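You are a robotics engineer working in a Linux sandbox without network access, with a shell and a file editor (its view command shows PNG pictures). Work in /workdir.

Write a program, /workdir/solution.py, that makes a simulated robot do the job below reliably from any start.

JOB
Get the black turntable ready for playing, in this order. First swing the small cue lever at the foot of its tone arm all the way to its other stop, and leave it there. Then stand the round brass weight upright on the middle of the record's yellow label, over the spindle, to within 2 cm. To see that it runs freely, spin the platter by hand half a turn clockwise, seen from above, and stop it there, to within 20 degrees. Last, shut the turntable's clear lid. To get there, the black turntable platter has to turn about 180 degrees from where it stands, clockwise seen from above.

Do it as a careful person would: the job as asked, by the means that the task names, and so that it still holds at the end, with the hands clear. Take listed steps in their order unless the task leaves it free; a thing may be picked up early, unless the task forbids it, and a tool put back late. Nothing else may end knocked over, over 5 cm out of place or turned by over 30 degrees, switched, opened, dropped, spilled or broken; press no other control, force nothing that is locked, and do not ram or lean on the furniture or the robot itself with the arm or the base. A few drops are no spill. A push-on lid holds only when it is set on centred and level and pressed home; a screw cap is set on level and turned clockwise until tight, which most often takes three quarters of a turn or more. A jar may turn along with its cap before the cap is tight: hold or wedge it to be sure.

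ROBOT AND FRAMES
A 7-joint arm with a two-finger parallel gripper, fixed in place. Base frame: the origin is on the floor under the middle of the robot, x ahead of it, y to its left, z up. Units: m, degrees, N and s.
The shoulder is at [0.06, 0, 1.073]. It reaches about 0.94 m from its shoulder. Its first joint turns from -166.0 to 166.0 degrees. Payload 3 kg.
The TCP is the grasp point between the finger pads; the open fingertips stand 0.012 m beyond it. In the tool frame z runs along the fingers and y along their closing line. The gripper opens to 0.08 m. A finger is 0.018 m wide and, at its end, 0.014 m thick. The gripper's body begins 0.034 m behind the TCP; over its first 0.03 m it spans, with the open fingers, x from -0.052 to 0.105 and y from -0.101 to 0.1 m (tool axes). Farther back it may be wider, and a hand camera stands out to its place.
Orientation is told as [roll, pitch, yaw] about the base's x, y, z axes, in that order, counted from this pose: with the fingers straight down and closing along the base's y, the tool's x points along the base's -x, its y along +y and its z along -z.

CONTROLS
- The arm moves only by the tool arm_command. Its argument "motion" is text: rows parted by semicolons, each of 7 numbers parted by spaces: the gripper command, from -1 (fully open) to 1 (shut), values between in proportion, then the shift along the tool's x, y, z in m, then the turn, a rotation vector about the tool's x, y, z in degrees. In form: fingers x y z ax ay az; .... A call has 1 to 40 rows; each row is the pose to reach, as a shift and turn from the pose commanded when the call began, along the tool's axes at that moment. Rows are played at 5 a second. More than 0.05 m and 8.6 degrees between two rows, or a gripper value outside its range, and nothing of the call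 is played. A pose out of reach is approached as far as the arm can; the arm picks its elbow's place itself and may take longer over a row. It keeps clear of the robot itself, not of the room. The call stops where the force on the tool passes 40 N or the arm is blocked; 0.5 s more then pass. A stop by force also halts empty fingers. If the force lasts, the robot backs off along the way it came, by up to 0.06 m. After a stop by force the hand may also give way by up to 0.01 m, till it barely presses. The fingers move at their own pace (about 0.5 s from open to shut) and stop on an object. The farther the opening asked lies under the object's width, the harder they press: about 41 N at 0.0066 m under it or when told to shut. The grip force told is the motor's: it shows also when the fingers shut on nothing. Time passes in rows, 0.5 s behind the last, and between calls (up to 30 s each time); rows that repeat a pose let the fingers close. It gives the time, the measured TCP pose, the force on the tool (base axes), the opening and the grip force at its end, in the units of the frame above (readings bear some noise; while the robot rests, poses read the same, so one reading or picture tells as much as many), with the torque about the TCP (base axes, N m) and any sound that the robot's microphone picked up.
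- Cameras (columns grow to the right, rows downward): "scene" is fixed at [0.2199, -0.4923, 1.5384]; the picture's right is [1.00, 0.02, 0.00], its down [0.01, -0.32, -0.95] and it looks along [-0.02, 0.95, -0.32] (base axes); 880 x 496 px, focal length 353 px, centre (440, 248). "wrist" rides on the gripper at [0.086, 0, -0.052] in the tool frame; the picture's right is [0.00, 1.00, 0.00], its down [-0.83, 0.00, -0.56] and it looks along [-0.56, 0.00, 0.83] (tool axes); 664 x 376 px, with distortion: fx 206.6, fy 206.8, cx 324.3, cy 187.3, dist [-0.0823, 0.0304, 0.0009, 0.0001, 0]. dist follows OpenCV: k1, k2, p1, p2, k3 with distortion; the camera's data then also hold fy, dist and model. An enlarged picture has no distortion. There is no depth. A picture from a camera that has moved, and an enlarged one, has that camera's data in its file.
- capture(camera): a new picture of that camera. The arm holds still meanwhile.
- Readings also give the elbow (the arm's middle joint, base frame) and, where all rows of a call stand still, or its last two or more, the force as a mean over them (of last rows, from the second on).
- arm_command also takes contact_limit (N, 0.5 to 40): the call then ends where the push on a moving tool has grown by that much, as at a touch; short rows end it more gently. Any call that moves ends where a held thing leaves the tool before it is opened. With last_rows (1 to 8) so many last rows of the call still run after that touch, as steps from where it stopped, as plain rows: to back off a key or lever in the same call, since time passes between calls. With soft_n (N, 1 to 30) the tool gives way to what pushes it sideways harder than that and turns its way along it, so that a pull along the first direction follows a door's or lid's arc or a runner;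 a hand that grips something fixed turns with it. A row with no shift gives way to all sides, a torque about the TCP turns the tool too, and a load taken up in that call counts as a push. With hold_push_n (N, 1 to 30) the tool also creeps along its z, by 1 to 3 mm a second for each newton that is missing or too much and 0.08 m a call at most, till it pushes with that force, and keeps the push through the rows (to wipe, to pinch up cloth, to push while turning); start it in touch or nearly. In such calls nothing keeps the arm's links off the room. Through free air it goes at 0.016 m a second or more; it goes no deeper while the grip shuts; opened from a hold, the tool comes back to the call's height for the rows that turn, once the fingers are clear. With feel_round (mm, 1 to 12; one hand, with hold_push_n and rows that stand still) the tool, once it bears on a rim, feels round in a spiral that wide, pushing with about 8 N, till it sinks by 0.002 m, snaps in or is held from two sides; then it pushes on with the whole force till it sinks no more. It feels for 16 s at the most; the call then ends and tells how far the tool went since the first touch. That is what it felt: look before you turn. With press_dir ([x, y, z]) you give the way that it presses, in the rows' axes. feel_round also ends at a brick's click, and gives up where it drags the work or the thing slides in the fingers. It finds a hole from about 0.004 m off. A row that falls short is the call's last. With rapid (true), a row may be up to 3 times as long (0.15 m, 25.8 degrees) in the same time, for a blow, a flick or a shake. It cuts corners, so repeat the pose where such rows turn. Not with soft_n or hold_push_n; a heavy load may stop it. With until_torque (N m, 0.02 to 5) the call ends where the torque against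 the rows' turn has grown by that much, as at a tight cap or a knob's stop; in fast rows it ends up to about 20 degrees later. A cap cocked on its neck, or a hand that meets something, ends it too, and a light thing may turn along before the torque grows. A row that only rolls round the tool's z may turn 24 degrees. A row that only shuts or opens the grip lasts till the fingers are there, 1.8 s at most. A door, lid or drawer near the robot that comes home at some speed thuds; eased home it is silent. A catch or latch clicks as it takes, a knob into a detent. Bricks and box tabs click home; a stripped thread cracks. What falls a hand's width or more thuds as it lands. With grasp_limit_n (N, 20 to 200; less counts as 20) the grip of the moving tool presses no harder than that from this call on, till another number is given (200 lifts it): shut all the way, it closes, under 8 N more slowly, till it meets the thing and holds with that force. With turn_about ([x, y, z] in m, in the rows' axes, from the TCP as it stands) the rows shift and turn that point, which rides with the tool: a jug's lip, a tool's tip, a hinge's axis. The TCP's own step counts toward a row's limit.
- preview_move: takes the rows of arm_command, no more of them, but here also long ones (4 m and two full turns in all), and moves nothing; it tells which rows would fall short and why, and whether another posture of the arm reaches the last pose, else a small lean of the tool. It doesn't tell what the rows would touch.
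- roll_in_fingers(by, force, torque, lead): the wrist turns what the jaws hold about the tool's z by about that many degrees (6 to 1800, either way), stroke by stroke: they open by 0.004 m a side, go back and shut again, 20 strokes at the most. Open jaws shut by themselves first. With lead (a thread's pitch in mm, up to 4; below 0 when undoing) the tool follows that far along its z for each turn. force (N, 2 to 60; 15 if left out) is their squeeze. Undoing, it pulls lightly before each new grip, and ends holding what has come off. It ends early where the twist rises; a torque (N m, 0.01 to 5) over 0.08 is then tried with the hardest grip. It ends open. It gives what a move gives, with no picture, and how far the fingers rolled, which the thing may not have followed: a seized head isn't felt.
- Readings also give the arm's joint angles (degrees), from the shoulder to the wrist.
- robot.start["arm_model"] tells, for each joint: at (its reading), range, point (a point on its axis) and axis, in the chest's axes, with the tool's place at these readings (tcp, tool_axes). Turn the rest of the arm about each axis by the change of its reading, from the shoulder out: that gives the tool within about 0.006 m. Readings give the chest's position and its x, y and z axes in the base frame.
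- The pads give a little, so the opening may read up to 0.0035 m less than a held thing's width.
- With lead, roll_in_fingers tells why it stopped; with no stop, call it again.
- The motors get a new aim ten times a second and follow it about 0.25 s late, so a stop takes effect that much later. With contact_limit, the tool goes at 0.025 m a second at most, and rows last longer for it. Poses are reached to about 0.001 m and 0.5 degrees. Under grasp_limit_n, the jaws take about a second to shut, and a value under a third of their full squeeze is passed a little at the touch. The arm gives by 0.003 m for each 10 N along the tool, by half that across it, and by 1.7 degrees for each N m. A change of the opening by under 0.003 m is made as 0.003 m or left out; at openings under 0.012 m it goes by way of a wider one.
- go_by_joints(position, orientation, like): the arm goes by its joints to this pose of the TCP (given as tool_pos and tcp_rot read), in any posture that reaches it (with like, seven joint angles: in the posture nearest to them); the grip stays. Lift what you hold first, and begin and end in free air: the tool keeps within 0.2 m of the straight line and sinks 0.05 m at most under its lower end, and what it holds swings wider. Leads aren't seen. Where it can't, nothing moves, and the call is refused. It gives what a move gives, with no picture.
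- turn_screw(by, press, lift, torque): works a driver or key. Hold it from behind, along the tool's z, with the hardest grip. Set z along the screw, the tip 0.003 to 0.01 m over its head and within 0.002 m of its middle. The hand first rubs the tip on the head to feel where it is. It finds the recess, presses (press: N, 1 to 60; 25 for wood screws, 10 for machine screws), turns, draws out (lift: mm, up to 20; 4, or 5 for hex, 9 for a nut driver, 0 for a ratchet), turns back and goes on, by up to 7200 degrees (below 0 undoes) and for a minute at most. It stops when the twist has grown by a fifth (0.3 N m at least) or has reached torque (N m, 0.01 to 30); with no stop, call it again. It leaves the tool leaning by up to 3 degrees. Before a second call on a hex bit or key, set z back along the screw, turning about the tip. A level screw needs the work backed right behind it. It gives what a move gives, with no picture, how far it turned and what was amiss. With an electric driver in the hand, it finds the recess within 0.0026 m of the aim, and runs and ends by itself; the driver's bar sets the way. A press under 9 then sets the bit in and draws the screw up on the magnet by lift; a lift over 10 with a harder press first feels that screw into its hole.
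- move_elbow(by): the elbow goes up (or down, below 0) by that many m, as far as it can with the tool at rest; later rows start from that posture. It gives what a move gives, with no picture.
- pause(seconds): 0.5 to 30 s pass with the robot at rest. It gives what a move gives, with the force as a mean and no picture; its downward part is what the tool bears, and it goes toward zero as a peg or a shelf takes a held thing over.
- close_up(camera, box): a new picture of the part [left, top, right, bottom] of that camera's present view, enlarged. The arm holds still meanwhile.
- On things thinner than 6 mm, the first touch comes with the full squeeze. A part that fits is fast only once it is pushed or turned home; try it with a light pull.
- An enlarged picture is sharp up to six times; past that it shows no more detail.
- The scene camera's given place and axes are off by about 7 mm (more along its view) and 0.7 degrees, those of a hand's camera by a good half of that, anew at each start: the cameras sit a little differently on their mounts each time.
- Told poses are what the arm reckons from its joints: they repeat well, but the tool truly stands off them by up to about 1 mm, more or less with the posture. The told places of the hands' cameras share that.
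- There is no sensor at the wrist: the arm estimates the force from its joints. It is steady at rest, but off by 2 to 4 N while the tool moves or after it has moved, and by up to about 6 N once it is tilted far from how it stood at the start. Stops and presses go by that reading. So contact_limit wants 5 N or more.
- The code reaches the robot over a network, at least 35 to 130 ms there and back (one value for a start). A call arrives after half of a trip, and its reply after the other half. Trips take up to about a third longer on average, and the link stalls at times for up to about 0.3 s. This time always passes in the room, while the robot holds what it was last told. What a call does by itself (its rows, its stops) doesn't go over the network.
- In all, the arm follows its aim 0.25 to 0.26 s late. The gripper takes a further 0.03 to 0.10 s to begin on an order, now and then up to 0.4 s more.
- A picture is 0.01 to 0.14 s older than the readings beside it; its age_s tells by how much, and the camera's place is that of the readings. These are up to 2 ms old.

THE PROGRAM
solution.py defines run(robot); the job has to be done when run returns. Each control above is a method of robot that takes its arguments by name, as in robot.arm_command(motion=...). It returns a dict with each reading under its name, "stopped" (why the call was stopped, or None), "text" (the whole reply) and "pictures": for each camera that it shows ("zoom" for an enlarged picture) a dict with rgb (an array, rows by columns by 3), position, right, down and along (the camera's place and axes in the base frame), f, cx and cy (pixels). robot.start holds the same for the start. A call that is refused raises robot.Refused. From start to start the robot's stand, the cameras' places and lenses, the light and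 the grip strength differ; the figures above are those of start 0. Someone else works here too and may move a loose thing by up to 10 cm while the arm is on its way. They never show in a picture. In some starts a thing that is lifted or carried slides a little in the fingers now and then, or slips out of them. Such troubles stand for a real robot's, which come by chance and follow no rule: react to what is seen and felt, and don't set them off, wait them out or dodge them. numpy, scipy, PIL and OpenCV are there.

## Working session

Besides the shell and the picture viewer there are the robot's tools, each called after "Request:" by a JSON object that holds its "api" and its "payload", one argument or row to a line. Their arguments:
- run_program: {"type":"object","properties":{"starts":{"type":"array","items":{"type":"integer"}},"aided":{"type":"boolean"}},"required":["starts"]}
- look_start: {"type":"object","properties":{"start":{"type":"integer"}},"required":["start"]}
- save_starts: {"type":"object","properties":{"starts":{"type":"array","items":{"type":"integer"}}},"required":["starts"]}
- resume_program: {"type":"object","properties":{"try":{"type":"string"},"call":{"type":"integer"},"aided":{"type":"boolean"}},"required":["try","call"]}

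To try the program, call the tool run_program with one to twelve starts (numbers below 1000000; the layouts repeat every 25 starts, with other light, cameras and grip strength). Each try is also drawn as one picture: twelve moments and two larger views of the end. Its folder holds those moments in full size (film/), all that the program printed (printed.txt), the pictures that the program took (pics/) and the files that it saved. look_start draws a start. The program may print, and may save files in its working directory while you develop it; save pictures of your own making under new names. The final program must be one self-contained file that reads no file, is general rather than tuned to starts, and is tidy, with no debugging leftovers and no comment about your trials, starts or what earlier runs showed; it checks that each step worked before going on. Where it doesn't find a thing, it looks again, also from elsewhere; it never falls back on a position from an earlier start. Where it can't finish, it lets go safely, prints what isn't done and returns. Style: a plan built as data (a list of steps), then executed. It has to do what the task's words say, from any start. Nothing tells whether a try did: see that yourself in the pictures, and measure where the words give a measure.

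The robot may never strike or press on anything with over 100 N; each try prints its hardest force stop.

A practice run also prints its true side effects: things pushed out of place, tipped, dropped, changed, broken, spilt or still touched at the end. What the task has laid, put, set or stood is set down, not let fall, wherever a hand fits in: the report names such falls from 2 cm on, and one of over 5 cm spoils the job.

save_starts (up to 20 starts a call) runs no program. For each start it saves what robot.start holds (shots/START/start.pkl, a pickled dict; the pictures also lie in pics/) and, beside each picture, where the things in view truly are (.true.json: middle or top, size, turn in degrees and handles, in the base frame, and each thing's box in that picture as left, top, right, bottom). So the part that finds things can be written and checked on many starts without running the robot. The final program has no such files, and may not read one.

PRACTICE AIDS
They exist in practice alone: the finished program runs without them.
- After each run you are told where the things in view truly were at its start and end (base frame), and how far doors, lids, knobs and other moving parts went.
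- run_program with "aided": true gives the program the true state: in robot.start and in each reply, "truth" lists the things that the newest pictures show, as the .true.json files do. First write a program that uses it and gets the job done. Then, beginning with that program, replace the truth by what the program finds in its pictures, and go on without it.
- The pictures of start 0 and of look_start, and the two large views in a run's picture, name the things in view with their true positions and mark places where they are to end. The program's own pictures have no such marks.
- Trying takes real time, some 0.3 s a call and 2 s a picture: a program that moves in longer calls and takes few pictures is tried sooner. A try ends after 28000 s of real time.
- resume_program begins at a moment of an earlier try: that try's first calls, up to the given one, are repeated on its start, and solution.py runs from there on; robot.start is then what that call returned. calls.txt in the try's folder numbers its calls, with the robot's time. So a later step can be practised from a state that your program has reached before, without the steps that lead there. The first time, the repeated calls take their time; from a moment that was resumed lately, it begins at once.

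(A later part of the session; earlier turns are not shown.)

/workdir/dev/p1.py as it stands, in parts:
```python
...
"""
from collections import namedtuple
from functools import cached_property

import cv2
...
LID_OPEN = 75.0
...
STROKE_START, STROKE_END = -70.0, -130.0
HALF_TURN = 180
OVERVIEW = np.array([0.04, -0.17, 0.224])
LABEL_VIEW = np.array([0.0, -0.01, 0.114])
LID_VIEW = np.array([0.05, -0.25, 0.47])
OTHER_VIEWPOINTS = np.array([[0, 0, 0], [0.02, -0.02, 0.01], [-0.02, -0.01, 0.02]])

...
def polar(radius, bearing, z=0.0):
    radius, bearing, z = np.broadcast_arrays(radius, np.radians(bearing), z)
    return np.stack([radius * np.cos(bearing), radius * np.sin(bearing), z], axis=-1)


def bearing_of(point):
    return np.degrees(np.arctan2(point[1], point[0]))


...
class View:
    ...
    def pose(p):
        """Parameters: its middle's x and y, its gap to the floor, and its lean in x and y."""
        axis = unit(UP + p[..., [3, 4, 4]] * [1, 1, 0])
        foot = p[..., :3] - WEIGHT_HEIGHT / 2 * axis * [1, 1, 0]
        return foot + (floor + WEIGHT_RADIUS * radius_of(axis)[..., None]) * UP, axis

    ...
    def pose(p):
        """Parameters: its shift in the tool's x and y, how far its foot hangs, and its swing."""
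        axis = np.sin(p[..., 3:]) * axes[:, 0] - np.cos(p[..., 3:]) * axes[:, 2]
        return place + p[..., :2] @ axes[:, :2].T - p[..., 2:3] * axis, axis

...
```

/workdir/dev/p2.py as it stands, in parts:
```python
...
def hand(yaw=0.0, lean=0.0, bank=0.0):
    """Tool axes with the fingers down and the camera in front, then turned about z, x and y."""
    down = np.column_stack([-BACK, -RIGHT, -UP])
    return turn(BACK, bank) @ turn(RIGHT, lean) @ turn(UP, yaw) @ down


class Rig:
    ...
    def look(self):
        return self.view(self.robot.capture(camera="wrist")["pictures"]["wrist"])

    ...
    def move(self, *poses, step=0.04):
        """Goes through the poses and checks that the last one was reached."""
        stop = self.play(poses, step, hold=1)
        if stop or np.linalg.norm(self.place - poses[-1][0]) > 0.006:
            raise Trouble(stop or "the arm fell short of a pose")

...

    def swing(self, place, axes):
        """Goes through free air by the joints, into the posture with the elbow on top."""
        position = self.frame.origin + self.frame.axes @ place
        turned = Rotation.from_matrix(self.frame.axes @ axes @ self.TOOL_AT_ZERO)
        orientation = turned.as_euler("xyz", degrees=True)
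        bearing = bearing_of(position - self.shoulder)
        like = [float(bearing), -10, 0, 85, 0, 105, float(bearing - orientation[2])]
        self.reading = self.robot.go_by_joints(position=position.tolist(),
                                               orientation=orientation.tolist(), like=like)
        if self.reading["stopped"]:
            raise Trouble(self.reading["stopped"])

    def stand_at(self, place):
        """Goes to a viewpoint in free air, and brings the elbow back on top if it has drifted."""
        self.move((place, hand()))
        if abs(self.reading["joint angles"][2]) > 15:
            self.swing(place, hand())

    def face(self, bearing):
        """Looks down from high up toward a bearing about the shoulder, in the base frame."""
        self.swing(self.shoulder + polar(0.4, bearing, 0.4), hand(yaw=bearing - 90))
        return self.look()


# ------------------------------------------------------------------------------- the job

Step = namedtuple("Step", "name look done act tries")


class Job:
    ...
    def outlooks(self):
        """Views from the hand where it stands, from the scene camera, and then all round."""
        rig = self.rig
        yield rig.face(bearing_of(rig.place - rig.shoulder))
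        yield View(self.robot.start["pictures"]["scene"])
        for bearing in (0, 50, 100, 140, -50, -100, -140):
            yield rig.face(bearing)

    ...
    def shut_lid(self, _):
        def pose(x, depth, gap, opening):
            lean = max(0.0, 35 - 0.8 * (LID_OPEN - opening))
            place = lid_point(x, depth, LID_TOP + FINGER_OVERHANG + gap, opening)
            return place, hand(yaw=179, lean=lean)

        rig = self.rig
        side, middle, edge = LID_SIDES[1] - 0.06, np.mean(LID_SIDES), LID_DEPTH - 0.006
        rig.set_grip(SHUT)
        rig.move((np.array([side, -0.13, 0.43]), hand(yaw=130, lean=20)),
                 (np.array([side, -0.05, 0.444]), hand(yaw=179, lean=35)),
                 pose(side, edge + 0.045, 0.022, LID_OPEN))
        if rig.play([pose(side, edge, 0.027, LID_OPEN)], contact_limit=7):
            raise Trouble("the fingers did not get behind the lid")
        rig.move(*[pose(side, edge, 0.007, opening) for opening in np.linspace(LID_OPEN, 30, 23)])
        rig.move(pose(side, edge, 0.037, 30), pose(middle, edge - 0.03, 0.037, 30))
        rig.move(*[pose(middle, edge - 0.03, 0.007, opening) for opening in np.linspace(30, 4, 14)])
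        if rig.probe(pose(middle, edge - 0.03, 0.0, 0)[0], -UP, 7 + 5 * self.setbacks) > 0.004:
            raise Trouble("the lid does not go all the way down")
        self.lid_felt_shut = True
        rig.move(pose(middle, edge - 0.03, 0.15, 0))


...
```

```bash
cd /workdir
for s in 102 107 109; do echo == $s; awk '/===== swing/{f=1} /===== stand/{f=0} f' runs/013_start$s/log.txt | sed 's/ q \[[^]]*\]//' | cut -c1-150; done
```

```text
== 102
===== swing the cue lever to its other stop True [203.  561.7 995.9] -45.17
t35.2 [268.7  29.7  99.6] F [-0.7, 1.2, -0.7] w0.0799   
t37.8 [  39.3 -169.5  224.7] F [-1.1, 0.1, 0.7] w0.0799   
t38.7 [  40.5 -170.2  224.3] F [-0.5, 0.2, -0.5] w0.0799   
pic 12
  > spot_weight [-130. -176.  -30.]
t41.0 [-130.6 -176.2   63.5] F [-0.8, -0.1, -1.0] w0.0799   
pic 13
  > find_weight W([-131.5 -175.7  -30. ],[0. 0.])
t42.5 [-130.7 -175.6   63.9] F [0.6, 0.9, 0.6] w0.0799   
pic 14
  > find_weight W([-131.7 -176.   -30. ],[0. 0.])
t44.0 [-132.6 -176.4   30.9] F [0.6, 0.0, -0.1] w0.0799   
t46.4 [-131.3 -175.9   -8.9] F [-0.7, -0.7, 0.3] w0.0799 {'contact_limit': 8}  
t48.0 [-131.2 -175.8   -8.8] F [-1.1, 0.1, 0.3] w0.0426   
t49.3 [-130.9 -176.    30.1] F [-0.7, 0.8, 0.1] w0.0000  stopped in row 5: the held thing left the tool; the commanded pose is  
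t51.3 [-130.8 -176.    30. ] F [-0.7, 0.7, 0.1] w0.0799   
t52.7 [-131.3 -176.2   90.3] F [-0.8, 0.7, 0.7] w0.0799   
t53.7 [-131.3 -176.5  114. ] F [0.9, -0.4, -0.4] w0.0799   
t55.7 [  60.6 -190.5  233.5] F [-0.5, -1.2, -0.6] w0.0799   
t56.6 [  60.5 -190.3  233.4] F [-0.2, 0.5, 0.4] w0.0799   
pic 15
  > spot_weight [-127. -173.  -30.]
t59.0 [-127.1 -173.3   64.4] F [0.3, 0.3, -0.4] w0.0799   
pic 16
  > find_weight W([-128.7 -173.5  -29.5],[0. 0.])
t60.6 [-128.9 -173.    64.4] F [0.0, -0.7, -0.3] w0.0799   
pic 17
  > find_weight W([-128.7 -173.5  -30. ],[0. 0.])
t62.2 [-128.4 -174.    31.2] F [-0.6, -0.6, 0.6] w0.0799   
t64.6 [-129.1 -173.4   -9.1] F [1.0, 0.7, 0.6] w0.0799 {'contact_limit': 8}  
t66.1 [-128.9 -173.4   -9.2] F [2.1, -0.3, 1.1] w0.0426   
t67.7 [-128.4 -173.8   29.8] F [-0.2, 1.1, -5.2] w0.0426   
pic 18
  > find_held_weight W([-127.5 -173.3    8.4],[0.5 0.2])
t71.7 [-1.6  0.1 39. ] F [-1.4, -1.3, -4.0] w0.0426   
pic 19
  > find_held_weight W([-1.2  0.5 17.6],[ 0.2 -0.3])
t73.1 [-0.1 -0.2 35.2] F [-0.6, 0.3, -3.5] w0.0426   
t75.1 [-0.8 -0.7 20.8] F [-1.2, -0.5, -1.9] w0.0426 {'contact_limit': 6} stopped in row 7: the force on the tool changed by as much as was aske 
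  probe early -0.6
t76.7 [-0.9 -0.6 20.7] F [-0.9, -0.2, 0.4] w0.0795   
t77.9 [ -0.7  -0.9 100.2] F [-0.8, 0.0, -0.3] w0.0795   
t79.8 [  60.7 -190.   233.7] F [0.3, 0.7, -0.3] w0.0795   
t80.9 [  60.3 -189.8  234. ] F [0.1, 2.2, 0.6] w0.0795   
pic 20
  > spot_weight [ 0. -2.  0.]
t83.4 [ 0.2 -2.2 93.9] F [0.1, 1.1, -0.4] w0.0795   
pic 21
  > find_weight W([-0.5 -0.2 -0.5],[0. 0.])
t84.9 [ 0.  -0.2 94.2] F [-0.2, 0.8, 0.1] w0.0795   
pic 22
  > find_weight W([-0.5 -0.5 -0.5],[0. 0.])
== 107
===== swing the cue lever to its other stop True [236.7 526.2 996.9] -45.16
t35.8 [269.   29.8 100.4] F [0.7, -0.8, -0.6] w0.0800   
t38.3 [  40.4 -170.4  224.8] F [-0.9, -1.0, -0.6] w0.0800   
t39.3 [  40.3 -170.1  224.5] F [-0.4, -0.9, -1.2] w0.0800   
pic 12
  > spot_weight [-130. -176.  -30.]
t41.6 [-130.4 -175.4   63.3] F [0.7, -2.1, 0.3] w0.0800   
pic 13
  > find_weight W([-131.3 -175.7  -30.2],[-0.7  0. ])
t43.2 [-131.2 -175.3   63.7] F [1.4, -1.2, 0.3] w0.0800   
pic 14
  > find_weight W([-131.8 -175.7  -30.5],[0. 0.])
t44.7 [-132.2 -176.2   30.8] F [1.0, -1.3, 0.0] w0.0800   
t47.1 [-131.9 -175.2   -9.6] F [0.2, 0.3, -0.8] w0.0800 {'contact_limit': 8}  
t48.9 [-131.8 -175.2   -9.6] F [-0.1, 0.5, -0.5] w0.0000   
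t50.6 [-131.8 -175.2   -9.6] F [-0.1, 0.2, -0.5] w0.0798   
t52.2 [-131.1 -175.1   50.4] F [0.5, 1.4, -0.3] w0.0798   
t53.4 [-131.6 -175.3  113.5] F [-0.2, -0.5, 0.4] w0.0798   
t55.4 [  60.8 -189.8  234. ] F [0.7, -2.3, -1.0] w0.0798   
t56.5 [  60.3 -190.4  233.8] F [-0.7, -0.6, 0.7] w0.0798   
pic 15
  > spot_weight [-146. -117.  -30.]
t58.9 [-144.9 -116.    62.7] F [1.3, -1.8, -2.0] w0.0798   
pic 16
  > find_weight W([-148.2 -116.7  -30. ],[0. 0.])
t60.5 [-148.4 -116.7   64.5] F [-0.9, -2.0, 0.5] w0.0798   
pic 17
  > find_weight W([-148.5 -116.7  -30. ],[0. 0.])
t62.0 [-148.6 -116.7   31.2] F [0.4, -0.6, -1.1] w0.0798   
t64.4 [-148.4 -116.5   -8.8] F [0.7, 0.7, 0.2] w0.0798 {'contact_limit': 8}  
t66.0 [-148.5 -116.5   -8.8] F [1.1, 1.8, -0.2] w0.0427   
t67.5 [-148.7 -117.    29.7] F [1.4, -2.8, -5.4] w0.0427   
pic 18
  > find_held_weight W([-148.3 -116.5    7.7],[0.2 0.3])
t71.2 [-0.9  0.  39.1] F [0.3, -0.5, -4.3] w0.0427   
pic 19
  > find_held_weight W([-0.4  0.4 17.7],[-0.6 -0.3])
t72.7 [-0.3 -0.4 34.8] F [-1.0, -1.4, -4.7] w0.0427   
t74.6 [-0.2 -1.1 21. ] F [0.7, -1.9, -2.3] w0.0427 {'contact_limit': 6} stopped in row 7: the force on the tool changed by as much as was aske 
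  probe early -0.4
t76.2 [-0.2 -0.9 21.1] F [0.9, -1.8, 0.6] w0.0798   
t77.3 [ -0.3   0.  100.7] F [-0.1, -0.5, -0.1] w0.0798   
t79.5 [  60.2 -190.2  234. ] F [-0.6, -0.7, -1.2] w0.0798   
t80.5 [  60.2 -190.   234.1] F [1.9, -1.8, 1.0] w0.0798   
pic 20
  > spot_weight [ 1. -2.  0.]
t83.0 [ 0.4 -1.5 94.4] F [-0.7, -0.3, 0.2] w0.0798   
pic 21
  > find_weight W([ 0.5 -0.5 -0.5],[0. 0.])
t84.5 [ 0.1 -0.7 93.5] F [0.9, -2.0, -0.5] w0.0798   
pic 22
  > find_weight W([ 0.3 -0.5 -0.5],[0. 0.])
== 109
===== swing the cue lever to its other stop True [203.5 630.2 997.2] -45.14
t35.7 [268.3  30.5 100.1] F [4.6, 1.0, -0.1] w0.0800   
t38.3 [  39.  -170.3  223.7] F [1.2, 1.1, -1.2] w0.0800   
t40.0 [  39.9 -169.8  223.7] F [1.4, -0.6, 0.5] w0.0800   
pic 12
  > spot_weight [-129. -176.  -30.]
t42.4 [-128.5 -176.9   63.6] F [0.7, -1.9, -0.7] w0.0800   
pic 13
  > find_weight W([-132.  -174.7  -29.5],[0. 0.])
t43.9 [-132.6 -174.8   64.9] F [1.2, -1.2, -1.0] w0.0800   
pic 14
  > find_weight W([-132.  -175.   -29.5],[0. 0.])
t45.4 [-131.4 -175.1   31.4] F [2.3, 0.2, 0.2] w0.0800   
t47.8 [-131.8 -174.9   -8.2] F [3.5, 0.2, 1.5] w0.0800 {'contact_limit': 8}  
t49.4 [-131.7 -174.9   -8.1] F [3.6, 0.9, 1.7] w0.0426   
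t51.0 [-131.6 -175.1   29.9] F [0.5, -2.5, -4.7] w0.0426   
pic 15
  > find_held_weight W([-131.2 -175.2    8.3],[-0.2 -0.6])
t54.2 [-19.2 -23.5  38.2] F [2.4, -0.2, 0.6] w0.0000  stopped in row 12: the held thing left the tool; the commanded pose is 
t56.0 [-19.2 -23.5  38.2] F [2.2, -0.3, 0.6] w0.0800   
t57.4 [-18.7 -23.3  98.5] F [2.5, 0.5, -0.1] w0.0800   
t58.3 [-18.5 -23.2 113.3] F [2.6, 0.4, -0.4] w0.0800   
t60.3 [  59.5 -189.9  234.6] F [2.3, 0.9, 1.1] w0.0800   
pic 16
  > spot_weight [-46. -65.   0.]
t62.5 [-45.2 -64.4  93.9] F [0.1, -0.4, 0.9] w0.0800   
pic 17
  > find_weight W([-48. -64.   0.],[0. 0.])
t64.1 [-48.  -64.2  93.9] F [2.3, 0.8, 0.3] w0.0800   
pic 18
  > find_weight W([-47.7 -63.7   0. ],[0. 0.])
t65.6 [-48.1 -64.1  61.2] F [0.8, -1.5, -0.5] w0.0800   
t68.0 [-47.4 -63.6  20.7] F [1.6, 0.9, 0.7] w0.0800 {'contact_limit': 8}  
t69.8 [-47.3 -63.5  20.7] F [1.3, 0.5, 0.8] w0.0423   
t70.8 [-47.3 -64.1  30.3] F [1.9, -1.1, -2.6] w0.0423   
pic 19
  > find_held_weight W([-47.2 -64.4   9.3],[-0.4 -0.4])
t72.9 [-0.4  1.6 37.6] F [0.3, 0.3, 0.4] w0.0000  stopped in row 7: the held thing left the tool; the commanded pose is  
t74.7 [-0.3  1.3 37.3] F [1.0, 0.0, 1.0] w0.0798   
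t76.1 [-0.6  1.3 98.6] F [0.7, -0.3, 1.2] w0.0798   
t77.0 [ -0.5   1.5 113. ] F [2.2, -0.1, 1.0] w0.0798   
t79.0 [  19.9 -180.3  244. ] F [2.0, 0.3, 0.2] w0.0798   
pic 20
  > spot_weight [-26. -36.   0.]
t81.2 [-24.9 -35.4  93. ] F [1.0, -0.6, 0.5] w0.0798   
pic 21
  > find_weight W([-27. -36.   0.],[0. 0.])
t82.8 [-26.6 -36.8  94.8] F [1.2, 0.8, -0.8] w0.0798   
pic 22
  > find_weight W([-27.  -36.    0.3],[-0.7  0. ])
t84.3 [-27.8 -36.   61.5] F [-0.1, 0.6, 0.5] w0.0798   
t86.7 [-26.7 -35.6  21.2] F [1.9, 0.8, 0.0] w0.0798 {'contact_limit': 8}  
t88.5 [-26.6 -35.5  21.3] F [2.8, 0.2, -0.1] w0.0423   
t89.5 [-26.7 -35.9  29.8] F [2.7, 1.8, -3.3] w0.0423   
pic 23
  > find_held_weight W([-26.6 -36.3   8.4],[ 0.2 -0.4])
t91.7 [-0.2  0.4 38.5] F [2.0, -0.2, -4.5] w0.0423   
pic 24
  > find_held_weight W([ 0.2  0.4 17.1],[-0.4 -1.2])
t93.2 [-0.8 -0.2 35. ] F [2.1, 0.6, -5.2] w0.0423   
t95.1 [-0.4  0.3 21.5] F [2.1, 0.7, -2.7] w0.0423 {'contact_limit': 6} stopped in row 7: the force on the tool changed by as much as was aske 
  probe early 0.1
t96.7 [-0.4  0.3 21.5] F [1.7, 0.6, -0.9] w0.0800   
t97.9 [ -0.1   0.6 100.5] F [1.6, 0.4, 0.3] w0.0800   
t99.8 [  20.9 -181.   243.1] F [2.0, -1.3, -0.1] w0.0800   
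t100.9 [  19.9 -179.6  244.3] F [2.0, -1.0, 0.6] w0.0800   
pic 25
  > spot_weight [1. 0. 0.]
t103.3 [ 2.1 -0.1 94. ] F [1.4, 1.5, 1.0] w0.0800   
pic 26
  > find_weight W([ 0.   0.7 -0.2],[ 0.  -0.7])
t104.8 [-0.3  0.3 94.2] F [2.2, 1.4, 1.0] w0.0800   
pic 27
  > find_weight W([ 0.3  0.7 -0.2],[ 0.  -0.7])
```

```bash
cd /workdir && python - <<'E'
import re
s=open('dev/p2.py').read()
old=s[s.index('    def swing(self, place, axes):'):s.index('# ------------------------------------------------------------------------------- the job')]
new='''    def swing(self, place, axes):
        """Goes through free air: by the joints where a way is found, best with the elbow on top."""
        position = self.frame.origin + self.frame.axes @ place
        turned = Rotation.from_matrix(self.frame.axes @ axes @ self.TOOL_AT_ZERO)
        orientation = turned.as_euler("xyz", degrees=True)
        bearing = bearing_of(position - self.shoulder)
        elbow_on_top = [float(bearing), -10, 0, 65, 0, 125, float(bearing - orientation[2])]
        for posture in ({"like": elbow_on_top}, {}):
            with suppress(self.robot.Refused):
                self.reading = self.robot.go_by_joints(position=position.tolist(),
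                                                       orientation=orientation.tolist(), **posture)
                if not self.reading["stopped"]:
                    return
        self.move((place, axes))

    def stand_at(self, place):
        """Goes to a viewpoint in free air, and lifts the elbow if it has drifted to one side."""
        self.move((place, hand()))
        if abs(self.reading["joint angles"][2]) > 20:
            self.reading = self.robot.move_elbow(by=0.3)

    def face(self, bearing):
        """Looks down from high up toward a bearing about the shoulder, in the base frame."""
        bearing = np.clip(bearing, -WIDEST_BEARING, WIDEST_BEARING)
        self.swing(self.shoulder + polar(0.4, bearing, 0.4), hand(yaw=bearing - 90))
        return self.look()


'''
s=s.replace(old,new)
s=s.replace('for bearing in (0, 50, 100, 140, -50, -100, -140):','for bearing in (80, 40, 0, -40, -80):')
s=s.replace('''        rig.move((np.array([side, -0.13, 0.43]), hand(yaw=130, lean=20)),
                 (np.array([side, -0.05, 0.444]), hand(yaw=179, lean=35)),
                 pose(side, edge + 0.045, 0.022, LID_OPEN))''','''        rig.move((LID_APPROACH, hand(yaw=60, lean=30)), pose(side, edge + 0.045, 0.022, LID_OPEN))''')
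s=s.replace('hand(yaw=179, lean=lean)','hand(yaw=176, lean=lean)')
open('dev/p2.py','w').write(s)
s=open('dev/p1.py').read()
s=s.replace('from collections import namedtuple\n','from collections import namedtuple\nfrom contextlib import suppress\n')
s=s.replace('LID_VIEW = np.array([0.05, -0.25, 0.47])\n','LID_VIEW = np.array([0.12, -0.21, 0.47])\nLID_APPROACH = np.array([0.17, 0.03, 0.46])\n')
s=s.replace('HALF_TURN = 180\n','HALF_TURN = 180\nWIDEST_BEARING = 80.0  # Farther round, the raised elbow comes near the robot\'s own column.\n')
open('dev/p1.py','w').write(s)
E
cat dev/p1.py dev/p2.py dev/p3.py > solution.py; python -c "import ast;ast.parse(open('solution.py').read())"
```

```text
(no output)
```

Request:
{"api": "run_program", "payload": {
  "starts": [101,102,3,110,111,112,113,114,115,116]
}}

```text
start 101: the program ran to its end; ended at 151 s after 95 calls; force stops 0; side effects: none; picture: runs/019_start101/film.png
truly, at the start (base frame, m): brass weight middle [0.02, 0.496, 0.986], turned -45.0 degrees; middle of the black turntable's record top [0.237, 0.526, 0.996], turned -45.0 degrees; black turntable platter middle [0.237, 0.526, 0.981], turned to -0.0 degrees (shut 0.0, open 360.0); turntable lid middle [0.396, 0.614, 1.188], turned to 75.0 degrees (shut 0.0, open 75.0)
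truly, at the end (base frame, m): brass weight middle [0.238, 0.526, 1.016], turned 134.0 degrees; middle of the black turntable's record top [0.237, 0.526, 0.996], turned 134.0 degrees; black turntable platter middle [0.237, 0.526, 0.981], turned to 181.1 degrees (shut 0.0, open 360.0); turntable lid middle [0.259, 0.477, 1.028], turned to -0.0 degrees (shut 0.0, open 75.0)
truly, parts that move: black turntable platter turns from 0 (shut) to 360 (open) degrees: -0 at the start, -0 to 181.1 on the way, 181.1 at the end; turntable lid turns from 0 (shut) to 75 (open) degrees: 75 at the start, -0 to 75 on the way, -0 at the end; black turntable cue lever turns from 0 (shut) to 50 (open) degrees: -0 at the start, -0 to 50 on the way, 49.9 at the end; black turntable speed key slides from 0 (shut) to 2 (open) mm: -0 at the start, -0 to -0 on the way, -0 at the end; black turntable start key slides from 0 (shut) to 2 (open) mm: -0 at the start, -0 to -0 on the way, -0 at the end; black turntable arm tube turns from 0 (shut) to 14 (open) degrees: -0.1 at the start, -0.1 to 0.2 on the way, 0.2 at the end; black turntable tonearm turns from 0 (shut) to 51 (open) degrees: -0 at the start, -0 to -0 on the way, 0 at the end; stylus box lid turns from 0 (shut) to 105 (open) degrees: -0 at the start, -0 to -0 on the way, -0 at the end
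The turntable is ready for playing.

start 102: the program ran to its end; ended at 152 s after 95 calls; force stops 0; side effects: none; picture: runs/019_start102/film.png
truly, at the start (base frame, m): brass weight middle [-0.015, 0.531, 0.986], turned -45.0 degrees; middle of the black turntable's record top [0.202, 0.561, 0.996], turned -45.0 degrees; black turntable platter middle [0.202, 0.561, 0.981], turned to -0.0 degrees (shut 0.0, open 360.0); turntable lid middle [0.361, 0.649, 1.188], turned to 75.0 degrees (shut 0.0, open 75.0)
truly, at the end (base frame, m): brass weight middle [0.202, 0.561, 1.016], turned 135.0 degrees; middle of the black turntable's record top [0.202, 0.561, 0.996], turned 135.0 degrees; black turntable platter middle [0.202, 0.561, 0.981], turned to 180.2 degrees (shut 0.0, open 360.0); turntable lid middle [0.224, 0.513, 1.028], turned to -0.0 degrees (shut 0.0, open 75.0)
truly, parts that move: black turntable platter turns from 0 (shut) to 360 (open) degrees: -0 at the start, -0.1 to 180.2 on the way, 180.2 at the end; turntable lid turns from 0 (shut) to 75 (open) degrees: 75 at the start, -0 to 75 on the way, -0 at the end; black turntable speed key slides from 0 (shut) to 2 (open) mm: -0 at the start, -0 to -0 on the way, -0 at the end; black turntable start key slides from 0 (shut) to 2 (open) mm: -0 at the start, -0 to -0 on the way, -0 at the end; black turntable arm tube turns from 0 (shut) to 14 (open) degrees: -0.1 at the start, -0.1 to 0.2 on the way, 0.2 at the end; black turntable tonearm turns from 0 (shut) to 51 (open) degrees: -0 at the start, -0 to -0 on the way, 0 at the end; stylus box lid turns from 0 (shut) to 105 (open) degrees: -0 at the start, -0 to -0 on the way, -0 at the end; disc tray slides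 from 0 (shut) to 150 (open) mm: 0 at the start, 0 to 0 on the way, 0 at the end
The turntable is ready for playing.

start 3: the program ran to its end; ended at 155 s after 97 calls; force stops 0; side effects: none; picture: runs/019_start3/film.png
truly, at the start (base frame, m): brass weight middle [-0.015, 0.602, 0.986], turned -45.0 degrees; middle of the black turntable's record top [0.202, 0.632, 0.996], turned -45.0 degrees; black turntable platter middle [0.202, 0.632, 0.981], turned to -0.0 degrees (shut 0.0, open 360.0); turntable lid middle [0.361, 0.72, 1.188], turned to 75.0 degrees (shut 0.0, open 75.0)
truly, at the end (base frame, m): brass weight middle [0.203, 0.632, 1.016], turned 132.0 degrees; middle of the black turntable's record top [0.202, 0.632, 0.996], turned 132.0 degrees; black turntable platter middle [0.202, 0.632, 0.981], turned to 182.7 degrees (shut 0.0, open 360.0); turntable lid middle [0.224, 0.583, 1.028], turned to -0.0 degrees (shut 0.0, open 75.0)
truly, parts that move: black turntable platter turns from 0 (shut) to 360 (open) degrees: -0 at the start, -0 to 182.7 on the way, 182.7 at the end; turntable lid turns from 0 (shut) to 75 (open) degrees: 75 at the start, -0 to 75 on the way, -0 at the end; black turntable speed key slides from 0 (shut) to 2 (open) mm: -0 at the start, -0 to -0 on the way, -0 at the end; black turntable start key slides from 0 (shut) to 2 (open) mm: -0 at the start, -0 to -0 on the way, -0 at the end; black turntable arm tube turns from 0 (shut) to 14 (open) degrees: -0.1 at the start, -0.1 to 0.2 on the way, 0.2 at the end; black turntable tonearm turns from 0 (shut) to 51 (open) degrees: -0 at the start, -0 to -0 on the way, 0 at the end; stylus box lid turns from 0 (shut) to 105 (open) degrees: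 -0 at the start, -0 to -0 on the way, -0 at the end; disc tray slides from 0 (shut) to 150 (open) mm: 0 at the start, 0 to 0 on the way, 0 at the end
The turntable is ready for playing.

start 110: the program ran to its end; ended at 152 s after 97 calls; force stops 0; side effects: none; picture: runs/019_start110/film.png
truly, at the start (base frame, m): black turntable cue lever middle [0.43, 0.393, 0.985], turned to -0.0 degrees (shut 0.0, open 50.0); brass weight middle [0.021, 0.496, 0.986], turned -45.0 degrees; middle of the black turntable's record top [0.238, 0.526, 0.996], turned -45.0 degrees; black turntable platter middle [0.238, 0.526, 0.981], turned to -0.0 degrees (shut 0.0, open 360.0); turntable lid middle [0.396, 0.614, 1.188], turned to 75.0 degrees (shut 0.0, open 75.0)
truly, at the end (base frame, m): brass weight middle [0.238, 0.526, 1.016], turned 133.0 degrees; middle of the black turntable's record top [0.238, 0.526, 0.996], turned 134.0 degrees; black turntable platter middle [0.238, 0.526, 0.981], turned to 181.1 degrees (shut 0.0, open 360.0); turntable lid middle [0.26, 0.477, 1.028], turned to -0.0 degrees (shut 0.0, open 75.0)
truly, parts that move: black turntable cue lever turns from 0 (shut) to 50 (open) degrees: -0 at the start, -0 to 50 on the way, 49.9 at the end; black turntable platter turns from 0 (shut) to 360 (open) degrees: -0 at the start, -0.1 to 181.3 on the way, 181.1 at the end; turntable lid turns from 0 (shut) to 75 (open) degrees: 75 at the start, -0 to 75 on the way, -0 at the end; black turntable speed key slides from 0 (shut) to 2 (open) mm: -0 at the start, -0 to -0 on the way, -0 at the end; black turntable start key slides from 0 (shut) to 2 (open) mm: -0 at the start, -0 to -0 on the way, -0 at the end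; black turntable arm tube turns from 0 (shut) to 14 (open) degrees: -0.1 at the start, -0.1 to 0.2 on the way, 0.2 at the end; black turntable tonearm turns from 0 (shut) to 51 (open) degrees: -0 at the start, -0 to -0 on the way, 0 at the end; stylus box lid turns from 0 (shut) to 105 (open) degrees: -0 at the start, -0 to -0 on the way, -0 at the end
The turntable is ready for playing.

start 111: the program ran to its end; ended at 157 s after 99 calls; force stops 0; side effects: none; picture: runs/019_start111/film.png
truly, at the start (base frame, m): brass weight middle [-0.015, 0.531, 0.986], turned -45.0 degrees; middle of the black turntable's record top [0.202, 0.561, 0.996], turned -45.0 degrees; black turntable platter middle [0.202, 0.561, 0.981], turned to -0.0 degrees (shut 0.0, open 360.0); turntable lid middle [0.361, 0.649, 1.188], turned to 75.0 degrees (shut 0.0, open 75.0)
truly, at the end (base frame, m): brass weight middle [0.202, 0.562, 1.016], turned 133.0 degrees; middle of the black turntable's record top [0.202, 0.561, 0.996], turned 134.0 degrees; black turntable platter middle [0.202, 0.561, 0.981], turned to 180.6 degrees (shut 0.0, open 360.0); turntable lid middle [0.224, 0.513, 1.028], turned to -0.0 degrees (shut 0.0, open 75.0)
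truly, parts that move: black turntable platter turns from 0 (shut) to 360 (open) degrees: -0 at the start, -0.6 to 181.2 on the way, 180.6 at the end; turntable lid turns from 0 (shut) to 75 (open) degrees: 75 at the start, -0 to 75 on the way, -0 at the end; black turntable speed key slides from 0 (shut) to 2 (open) mm: -0 at the start, -0 to -0 on the way, -0 at the end; black turntable start key slides from 0 (shut) to 2 (open) mm: -0 at the start, -0 to -0 on the way, -0 at the end; black turntable arm tube turns from 0 (shut) to 14 (open) degrees: -0.1 at the start, -0.1 to 0.2 on the way, 0.2 at the end; black turntable tonearm turns from 0 (shut) to 51 (open) degrees: -0 at the start, -0 to -0 on the way, 0 at the end; stylus box lid turns from 0 (shut) to 105 (open) degrees: -0 at the start, -0 to -0 on the way, -0 at the end; disc tray slides from 0 (shut) to 150 (open) mm: 0 at the start, 0 to 0 on the way, 0 at the end
The turntable is ready for playing.

start 112: the program ran to its end; ended at 152 s after 96 calls; force stops 0; side effects: none; picture: runs/019_start112/film.png
truly, at the start (base frame, m): brass weight middle [-0.015, 0.602, 0.986], turned -45.0 degrees; middle of the black turntable's record top [0.202, 0.632, 0.996], turned -45.0 degrees; black turntable platter middle [0.202, 0.632, 0.981], turned to -0.0 degrees (shut 0.0, open 360.0); turntable lid middle [0.361, 0.72, 1.188], turned to 75.0 degrees (shut 0.0, open 75.0)
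truly, at the end (base frame, m): brass weight middle [0.203, 0.632, 1.016], turned 134.0 degrees; middle of the black turntable's record top [0.202, 0.632, 0.996], turned 134.0 degrees; black turntable platter middle [0.202, 0.632, 0.981], turned to 181.2 degrees (shut 0.0, open 360.0); turntable lid middle [0.224, 0.584, 1.028], turned to -0.0 degrees (shut 0.0, open 75.0)
truly, parts that move: black turntable platter turns from 0 (shut) to 360 (open) degrees: -0 at the start, -0.3 to 181.3 on the way, 181.2 at the end; turntable lid turns from 0 (shut) to 75 (open) degrees: 75 at the start, -0 to 75 on the way, -0 at the end; black turntable speed key slides from 0 (shut) to 2 (open) mm: -0 at the start, -0 to -0 on the way, -0 at the end; black turntable start key slides from 0 (shut) to 2 (open) mm: -0 at the start, -0 to -0 on the way, -0 at the end; black turntable arm tube turns from 0 (shut) to 14 (open) degrees: -0.1 at the start, -0.1 to 0.2 on the way, 0.2 at the end; black turntable tonearm turns from 0 (shut) to 51 (open) degrees: -0 at the start, -0 to -0 on the way, 0 at the end; stylus box lid turns from 0 (shut) to 105 (open) degrees: -0 at the start, -0 to -0 on the way, -0 at the end; disc tray slides from 0 (shut) to 150 (open) mm: 0 at the start, 0 to 0 on the way, 0 at the end
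The turntable is ready for playing.

start 113: the program ran to its end; ended at 148 s after 94 calls; force stops 0; side effects: none; picture: runs/019_start113/film.png
truly, at the start (base frame, m): brass weight middle [0.021, 0.496, 0.986], turned -45.0 degrees; middle of the black turntable's record top [0.238, 0.526, 0.996], turned -45.0 degrees; black turntable platter middle [0.238, 0.526, 0.981], turned to -0.0 degrees (shut 0.0, open 360.0); turntable lid middle [0.396, 0.614, 1.188], turned to 75.0 degrees (shut 0.0, open 75.0)
truly, at the end (base frame, m): brass weight middle [0.237, 0.526, 1.016], turned 134.0 degrees; middle of the black turntable's record top [0.238, 0.526, 0.996], turned 135.0 degrees; black turntable platter middle [0.238, 0.526, 0.981], turned to 180.3 degrees (shut 0.0, open 360.0); turntable lid middle [0.26, 0.477, 1.028], turned to -0.0 degrees (shut 0.0, open 75.0)
truly, parts that move: black turntable platter turns from 0 (shut) to 360 (open) degrees: -0 at the start, -0.2 to 180.9 on the way, 180.3 at the end; turntable lid turns from 0 (shut) to 75 (open) degrees: 75 at the start, -0 to 75 on the way, -0 at the end; black turntable speed key slides from 0 (shut) to 2 (open) mm: -0 at the start, -0 to -0 on the way, -0 at the end; black turntable start key slides from 0 (shut) to 2 (open) mm: -0 at the start, -0 to -0 on the way, -0 at the end; black turntable arm tube turns from 0 (shut) to 14 (open) degrees: -0.1 at the start, -0.1 to 0.2 on the way, 0.2 at the end; black turntable tonearm turns from 0 (shut) to 51 (open) degrees: -0 at the start, -0 to -0 on the way, 0 at the end; stylus box lid turns from 0 (shut) to 105 (open) degrees: -0 at the start, -0 to -0 on the way, -0 at the end; disc tray slides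 from 0 (shut) to 150 (open) mm: 0 at the start, 0 to 0 on the way, 0 at the end
The turntable is ready for playing.

start 114: the program ran to its end; ended at 151 s after 94 calls; force stops 0; side effects: none; picture: runs/019_start114/film.png
truly, at the start (base frame, m): brass weight middle [-0.015, 0.531, 0.986], turned -45.0 degrees; middle of the black turntable's record top [0.202, 0.561, 0.996], turned -45.0 degrees; black turntable platter middle [0.202, 0.561, 0.981], turned to -0.0 degrees (shut 0.0, open 360.0); turntable lid middle [0.361, 0.649, 1.188], turned to 75.0 degrees (shut 0.0, open 75.0)
truly, at the end (base frame, m): brass weight middle [0.203, 0.562, 1.016], turned 134.0 degrees; middle of the black turntable's record top [0.202, 0.561, 0.996], turned 134.0 degrees; black turntable platter middle [0.202, 0.561, 0.981], turned to 180.9 degrees (shut 0.0, open 360.0); turntable lid middle [0.224, 0.513, 1.028], turned to -0.0 degrees (shut 0.0, open 75.0)
truly, parts that move: black turntable platter turns from 0 (shut) to 360 (open) degrees: -0 at the start, -0.2 to 180.9 on the way, 180.9 at the end; turntable lid turns from 0 (shut) to 75 (open) degrees: 75 at the start, -0 to 75 on the way, -0 at the end; black turntable speed key slides from 0 (shut) to 2 (open) mm: -0 at the start, -0 to -0 on the way, -0 at the end; black turntable start key slides from 0 (shut) to 2 (open) mm: -0 at the start, -0 to -0 on the way, -0 at the end; black turntable arm tube turns from 0 (shut) to 14 (open) degrees: -0.1 at the start, -0.1 to 0.2 on the way, 0.2 at the end; black turntable tonearm turns from 0 (shut) to 51 (open) degrees: -0 at the start, -0 to -0 on the way, 0 at the end; stylus box lid turns from 0 (shut) to 105 (open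) degrees: -0 at the start, -0 to -0 on the way, -0 at the end; disc tray slides from 0 (shut) to 150 (open) mm: 0 at the start, 0 to 0 on the way, 0 at the end
The turntable is ready for playing.

start 115: the program ran to its end; ended at 152 s after 94 calls; force stops 0; side effects: none; picture: runs/019_start115/film.png
truly, at the start (base frame, m): brass weight middle [0.021, 0.496, 0.986], turned -45.0 degrees; middle of the black turntable's record top [0.238, 0.526, 0.996], turned -45.0 degrees; black turntable platter middle [0.238, 0.526, 0.981], turned to -0.0 degrees (shut 0.0, open 360.0); turntable lid middle [0.396, 0.614, 1.188], turned to 75.0 degrees (shut 0.0, open 75.0)
truly, at the end (base frame, m): brass weight middle [0.238, 0.526, 1.016], turned 136.0 degrees; middle of the black turntable's record top [0.238, 0.526, 0.996], turned 136.0 degrees; black turntable platter middle [0.238, 0.526, 0.981], turned to 178.8 degrees (shut 0.0, open 360.0); turntable lid middle [0.26, 0.477, 1.028], turned to -0.0 degrees (shut 0.0, open 75.0)
truly, parts that move: black turntable platter turns from 0 (shut) to 360 (open) degrees: -0 at the start, -0.4 to 179.2 on the way, 178.8 at the end; turntable lid turns from 0 (shut) to 75 (open) degrees: 75 at the start, -0 to 75 on the way, -0 at the end; black turntable speed key slides from 0 (shut) to 2 (open) mm: -0 at the start, -0 to -0 on the way, -0 at the end; black turntable start key slides from 0 (shut) to 2 (open) mm: -0 at the start, -0 to -0 on the way, -0 at the end; black turntable arm tube turns from 0 (shut) to 14 (open) degrees: -0.1 at the start, -0.1 to 0.2 on the way, 0.2 at the end; black turntable tonearm turns from 0 (shut) to 51 (open) degrees: -0 at the start, -0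 to -0 on the way, 0 at the end; stylus box lid turns from 0 (shut) to 105 (open) degrees: -0 at the start, -0 to -0 on the way, -0 at the end; disc tray slides from 0 (shut) to 150 (open) mm: 0 at the start, 0 to 0 on the way, 0 at the end
The turntable is ready for playing.

start 116: the program ran to its end; ended at 153 s after 98 calls; force stops 0; side effects: none; picture: runs/019_start116/film.png
truly, at the start (base frame, m): brass weight middle [-0.015, 0.531, 0.986], turned -45.0 degrees; middle of the black turntable's record top [0.202, 0.561, 0.996], turned -45.0 degrees; black turntable platter middle [0.202, 0.561, 0.981], turned to -0.0 degrees (shut 0.0, open 360.0); turntable lid middle [0.361, 0.649, 1.188], turned to 75.0 degrees (shut 0.0, open 75.0)
truly, at the end (base frame, m): brass weight middle [0.203, 0.561, 1.016], turned 134.0 degrees; middle of the black turntable's record top [0.202, 0.561, 0.996], turned 134.0 degrees; black turntable platter middle [0.202, 0.561, 0.981], turned to 181.3 degrees (shut 0.0, open 360.0); turntable lid middle [0.224, 0.513, 1.028], turned to -0.0 degrees (shut 0.0, open 75.0)
truly, parts that move: black turntable platter turns from 0 (shut) to 360 (open) degrees: -0 at the start, -0.1 to 181.4 on the way, 181.3 at the end; turntable lid turns from 0 (shut) to 75 (open) degrees: 75 at the start, -0 to 75 on the way, -0 at the end; black turntable speed key slides from 0 (shut) to 2 (open) mm: -0 at the start, -0 to -0 on the way, -0 at the end; black turntable start key slides from 0 (shut) to 2 (open) mm: -0 at the start, -0 to -0 on the way, -0 at the end; black turntable arm tube turns from 0 (shut) to 14 (open) degrees: -0.1 at the start, -0.1 to 0.2 on the way, 0.2 at the end; black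 turntable tonearm turns from 0 (shut) to 51 (open) degrees: -0 at the start, -0 to -0 on the way, 0 at the end; stylus box lid turns from 0 (shut) to 105 (open) degrees: -0 at the start, -0 to -0 on the way, -0 at the end; disc tray slides from 0 (shut) to 150 (open) mm: 0 at the start, 0 to 0 on the way, 0 at the end
The turntable is ready for playing.
```

```bash
cd /workdir; cat > dev/sum.py <<'E'
import sys,glob,re
for d in sorted(glob.glob(sys.argv[1]+'*')):
    try: L=open(d+'/log.txt').read()
    except: continue
    lev=[x.split(',')[-1][:4] for x in re.findall(r'find_lever \((.*)\)',L)]
    turn=re.findall(r'clockwise_turn (\S+)',L); lid=re.findall(r'find_lid_opening (\d+)',L)
    early=re.findall(r'probe early (\S+)',L)
    q=[list(map(int,x.split())) for x in re.findall(r' q \[([^]]*)\]',L)]
    heard=re.findall(r'(click|thud|crack)',L)
    print(d.split('_')[-1],'lev',*lev,'| turn',*turn,'| lid',*lid,'| early',*early,'| q1',min(a[0] for a in q),max(a[0] for a in q),'q3',min(a[2] for a in q),max(a[2] for a in q),'q7',min(a[6] for a in q),max(a[6] for a in q),*heard,'feel' if 'feel_round' in L else '')
E
python dev/sum.py runs/019; awk '/===== swing/{f=1} /===== stand/{f=0} f' runs/019_start111/log.txt | sed 's/ q \[[^]]*\]//' | cut -c1-120 | head -50
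```

```text
start101 lev 7.50 60.0 | turn 0 61 120 180 | lid 75 0 | early -0.1 -0.2 -1.0 -0.1 -0.1 1.5 | q1 16 72 q3 -16 64 q7 -173 86 click 
start102 lev 7.50 60.0 | turn 0 61 122 180 | lid 75 0 | early -0.3 -0.5 -0.0 0.6 0.9 1.2 | q1 34 76 q3 -10 51 q7 -168 94 click 
start110 lev 7.50 59.5 | turn 0 60 121 181 | lid 75 0 | early -0.4 -2.5 -1.1 -0.5 -0.3 0.9 | q1 30 68 q3 -16 56 q7 -174 86 click 
start111 lev 9.50 60.0 | turn 0 59 120 180 | lid 75 0 | early -0.8 -0.3 -1.3 -0.6 -0.4 0.0 | q1 26 76 q3 -12 51 q7 -169 96 click 
start112 lev 8.50 60.0 | turn 0 61 123 181 | lid 75 0 | early -0.9 -1.5 -0.0 0.7 0.9 0.3 | q1 24 76 q3 0 43 q7 -164 99 click 
start113 lev 8.50 60.0 | turn 0 61 121 180 | lid 75 0 | early -0.8 -0.4 -0.7 -0.1 0.1 1.0 | q1 27 68 q3 -14 59 q7 -173 87 click 
start114 lev 9.00 60.0 | turn 0 61 121 180 | lid 75 0 | early -1.8 -0.6 -1.0 -0.4 0.2 -0.5 | q1 40 72 q3 -12 44 q7 -168 93 click 
start115 lev 8.00 60.0 | turn 0 61 122 178 | lid 75 0 | early -0.7 -0.9 -1.1 -0.6 -0.3 0.6 | q1 31 74 q3 -15 54 q7 -174 87 click 
start116 lev 8.50 59.5 | turn 0 60 120 181 | lid 75 0 | early -1.1 -1.0 -0.9 -0.3 -0.1 0.0 | q1 34 79 q3 -12 50 q7 -169 96 click 
start3 lev 9.00 60.0 | turn 0 62 122 182 | lid 75 0 | early -0.2 -0.6 0.1 0.5 0.8 0.9 | q1 2 82 q3 -3 55 q7 -167 101 click 
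===== swing the cue lever to its other stop True [201.3 560.1 996.7] -44.95
t36.6 [267.8  30.2 100.1] F [-0.6, -1.8, -2.5] w0.0799   
t39.2 [  40.7 -170.3  224.6] F [2.2, 0.4, -2.1] w0.0799   
pic 12
  > spot_weight [-130. -176.  -30.]
t42.7 [-130.2 -176.7   64.3] F [2.0, 2.1, -0.3] w0.0799   
pic 13
  > find_weight None
pic 14
  > spot_weight [ -78. -184.  -30.]
t44.6 [ -77.8 -183.7   63.3] F [-1.1, 1.2, -2.0] w0.0799   
pic 15
  > find_weight W([ -77.  -183.5  -30. ],[0. 0.])
t46.2 [ -77.2 -183.1   64.5] F [0.2, 1.7, -3.1] w0.0799   
pic 16
  > find_weight W([ -76.5 -183.5  -30.2],[-0.7  0. ])
t47.6 [ -76.7 -184.    30.7] F [1.0, 2.2, 0.2] w0.0799   
t50.0 [ -76.6 -183.7   -9.6] F [1.4, 1.6, 0.0] w0.0799 {'contact_limit': 8}  
t51.8 [ -76.4 -183.7   -9.8] F [0.5, 1.0, 1.0] w0.0429   
t53.4 [ -76.6 -183.4   30.7] F [2.5, 0.4, -6.1] w0.0429   
pic 17
  > find_held_weight W([ -75.7 -183.3    9.9],[-0.2 -0.1])
t57.1 [-0.8  0.1 37.3] F [-0.6, -0.5, -5.7] w0.0429   
pic 18
  > find_held_weight W([ 0.1  0.4 16.7],[-0.2 -0.1])
t58.6 [-2.3 -0.4 35.3] F [0.5, -0.4, -4.5] w0.0429   
t60.9 [-0.5  0.1 20.3] F [-1.4, 2.0, -2.8] w0.0429 {'contact_limit': 6} stopped in row 8: the force on the tool changed 
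  probe early -0.3
t62.4 [-0.5  0.1 20.2] F [-1.7, 2.0, -0.7] w0.0799   
t63.6 [ -1.   -0.4 100.2] F [-0.2, 0.0, -1.0] w0.0799   
t65.6 [  40.2 -169.7  223.4] F [0.9, 1.2, -0.2] w0.0799   
pic 19
  > spot_weight [ 1. -1.  0.]
t68.7 [ 0.7 -1.  93.3] F [-0.4, 0.2, -1.2] w0.0799   
pic 20
  > find_weight W([ 0.5  0.5 -0.2],[ 0.  -0.7])
t70.3 [ 0.2 -0.4 93.6] F [0.6, 1.2, -1.0] w0.0799   
pic 21
  > find_weight W([ 0.5  0.2 -0.5],[0. 0.])
```

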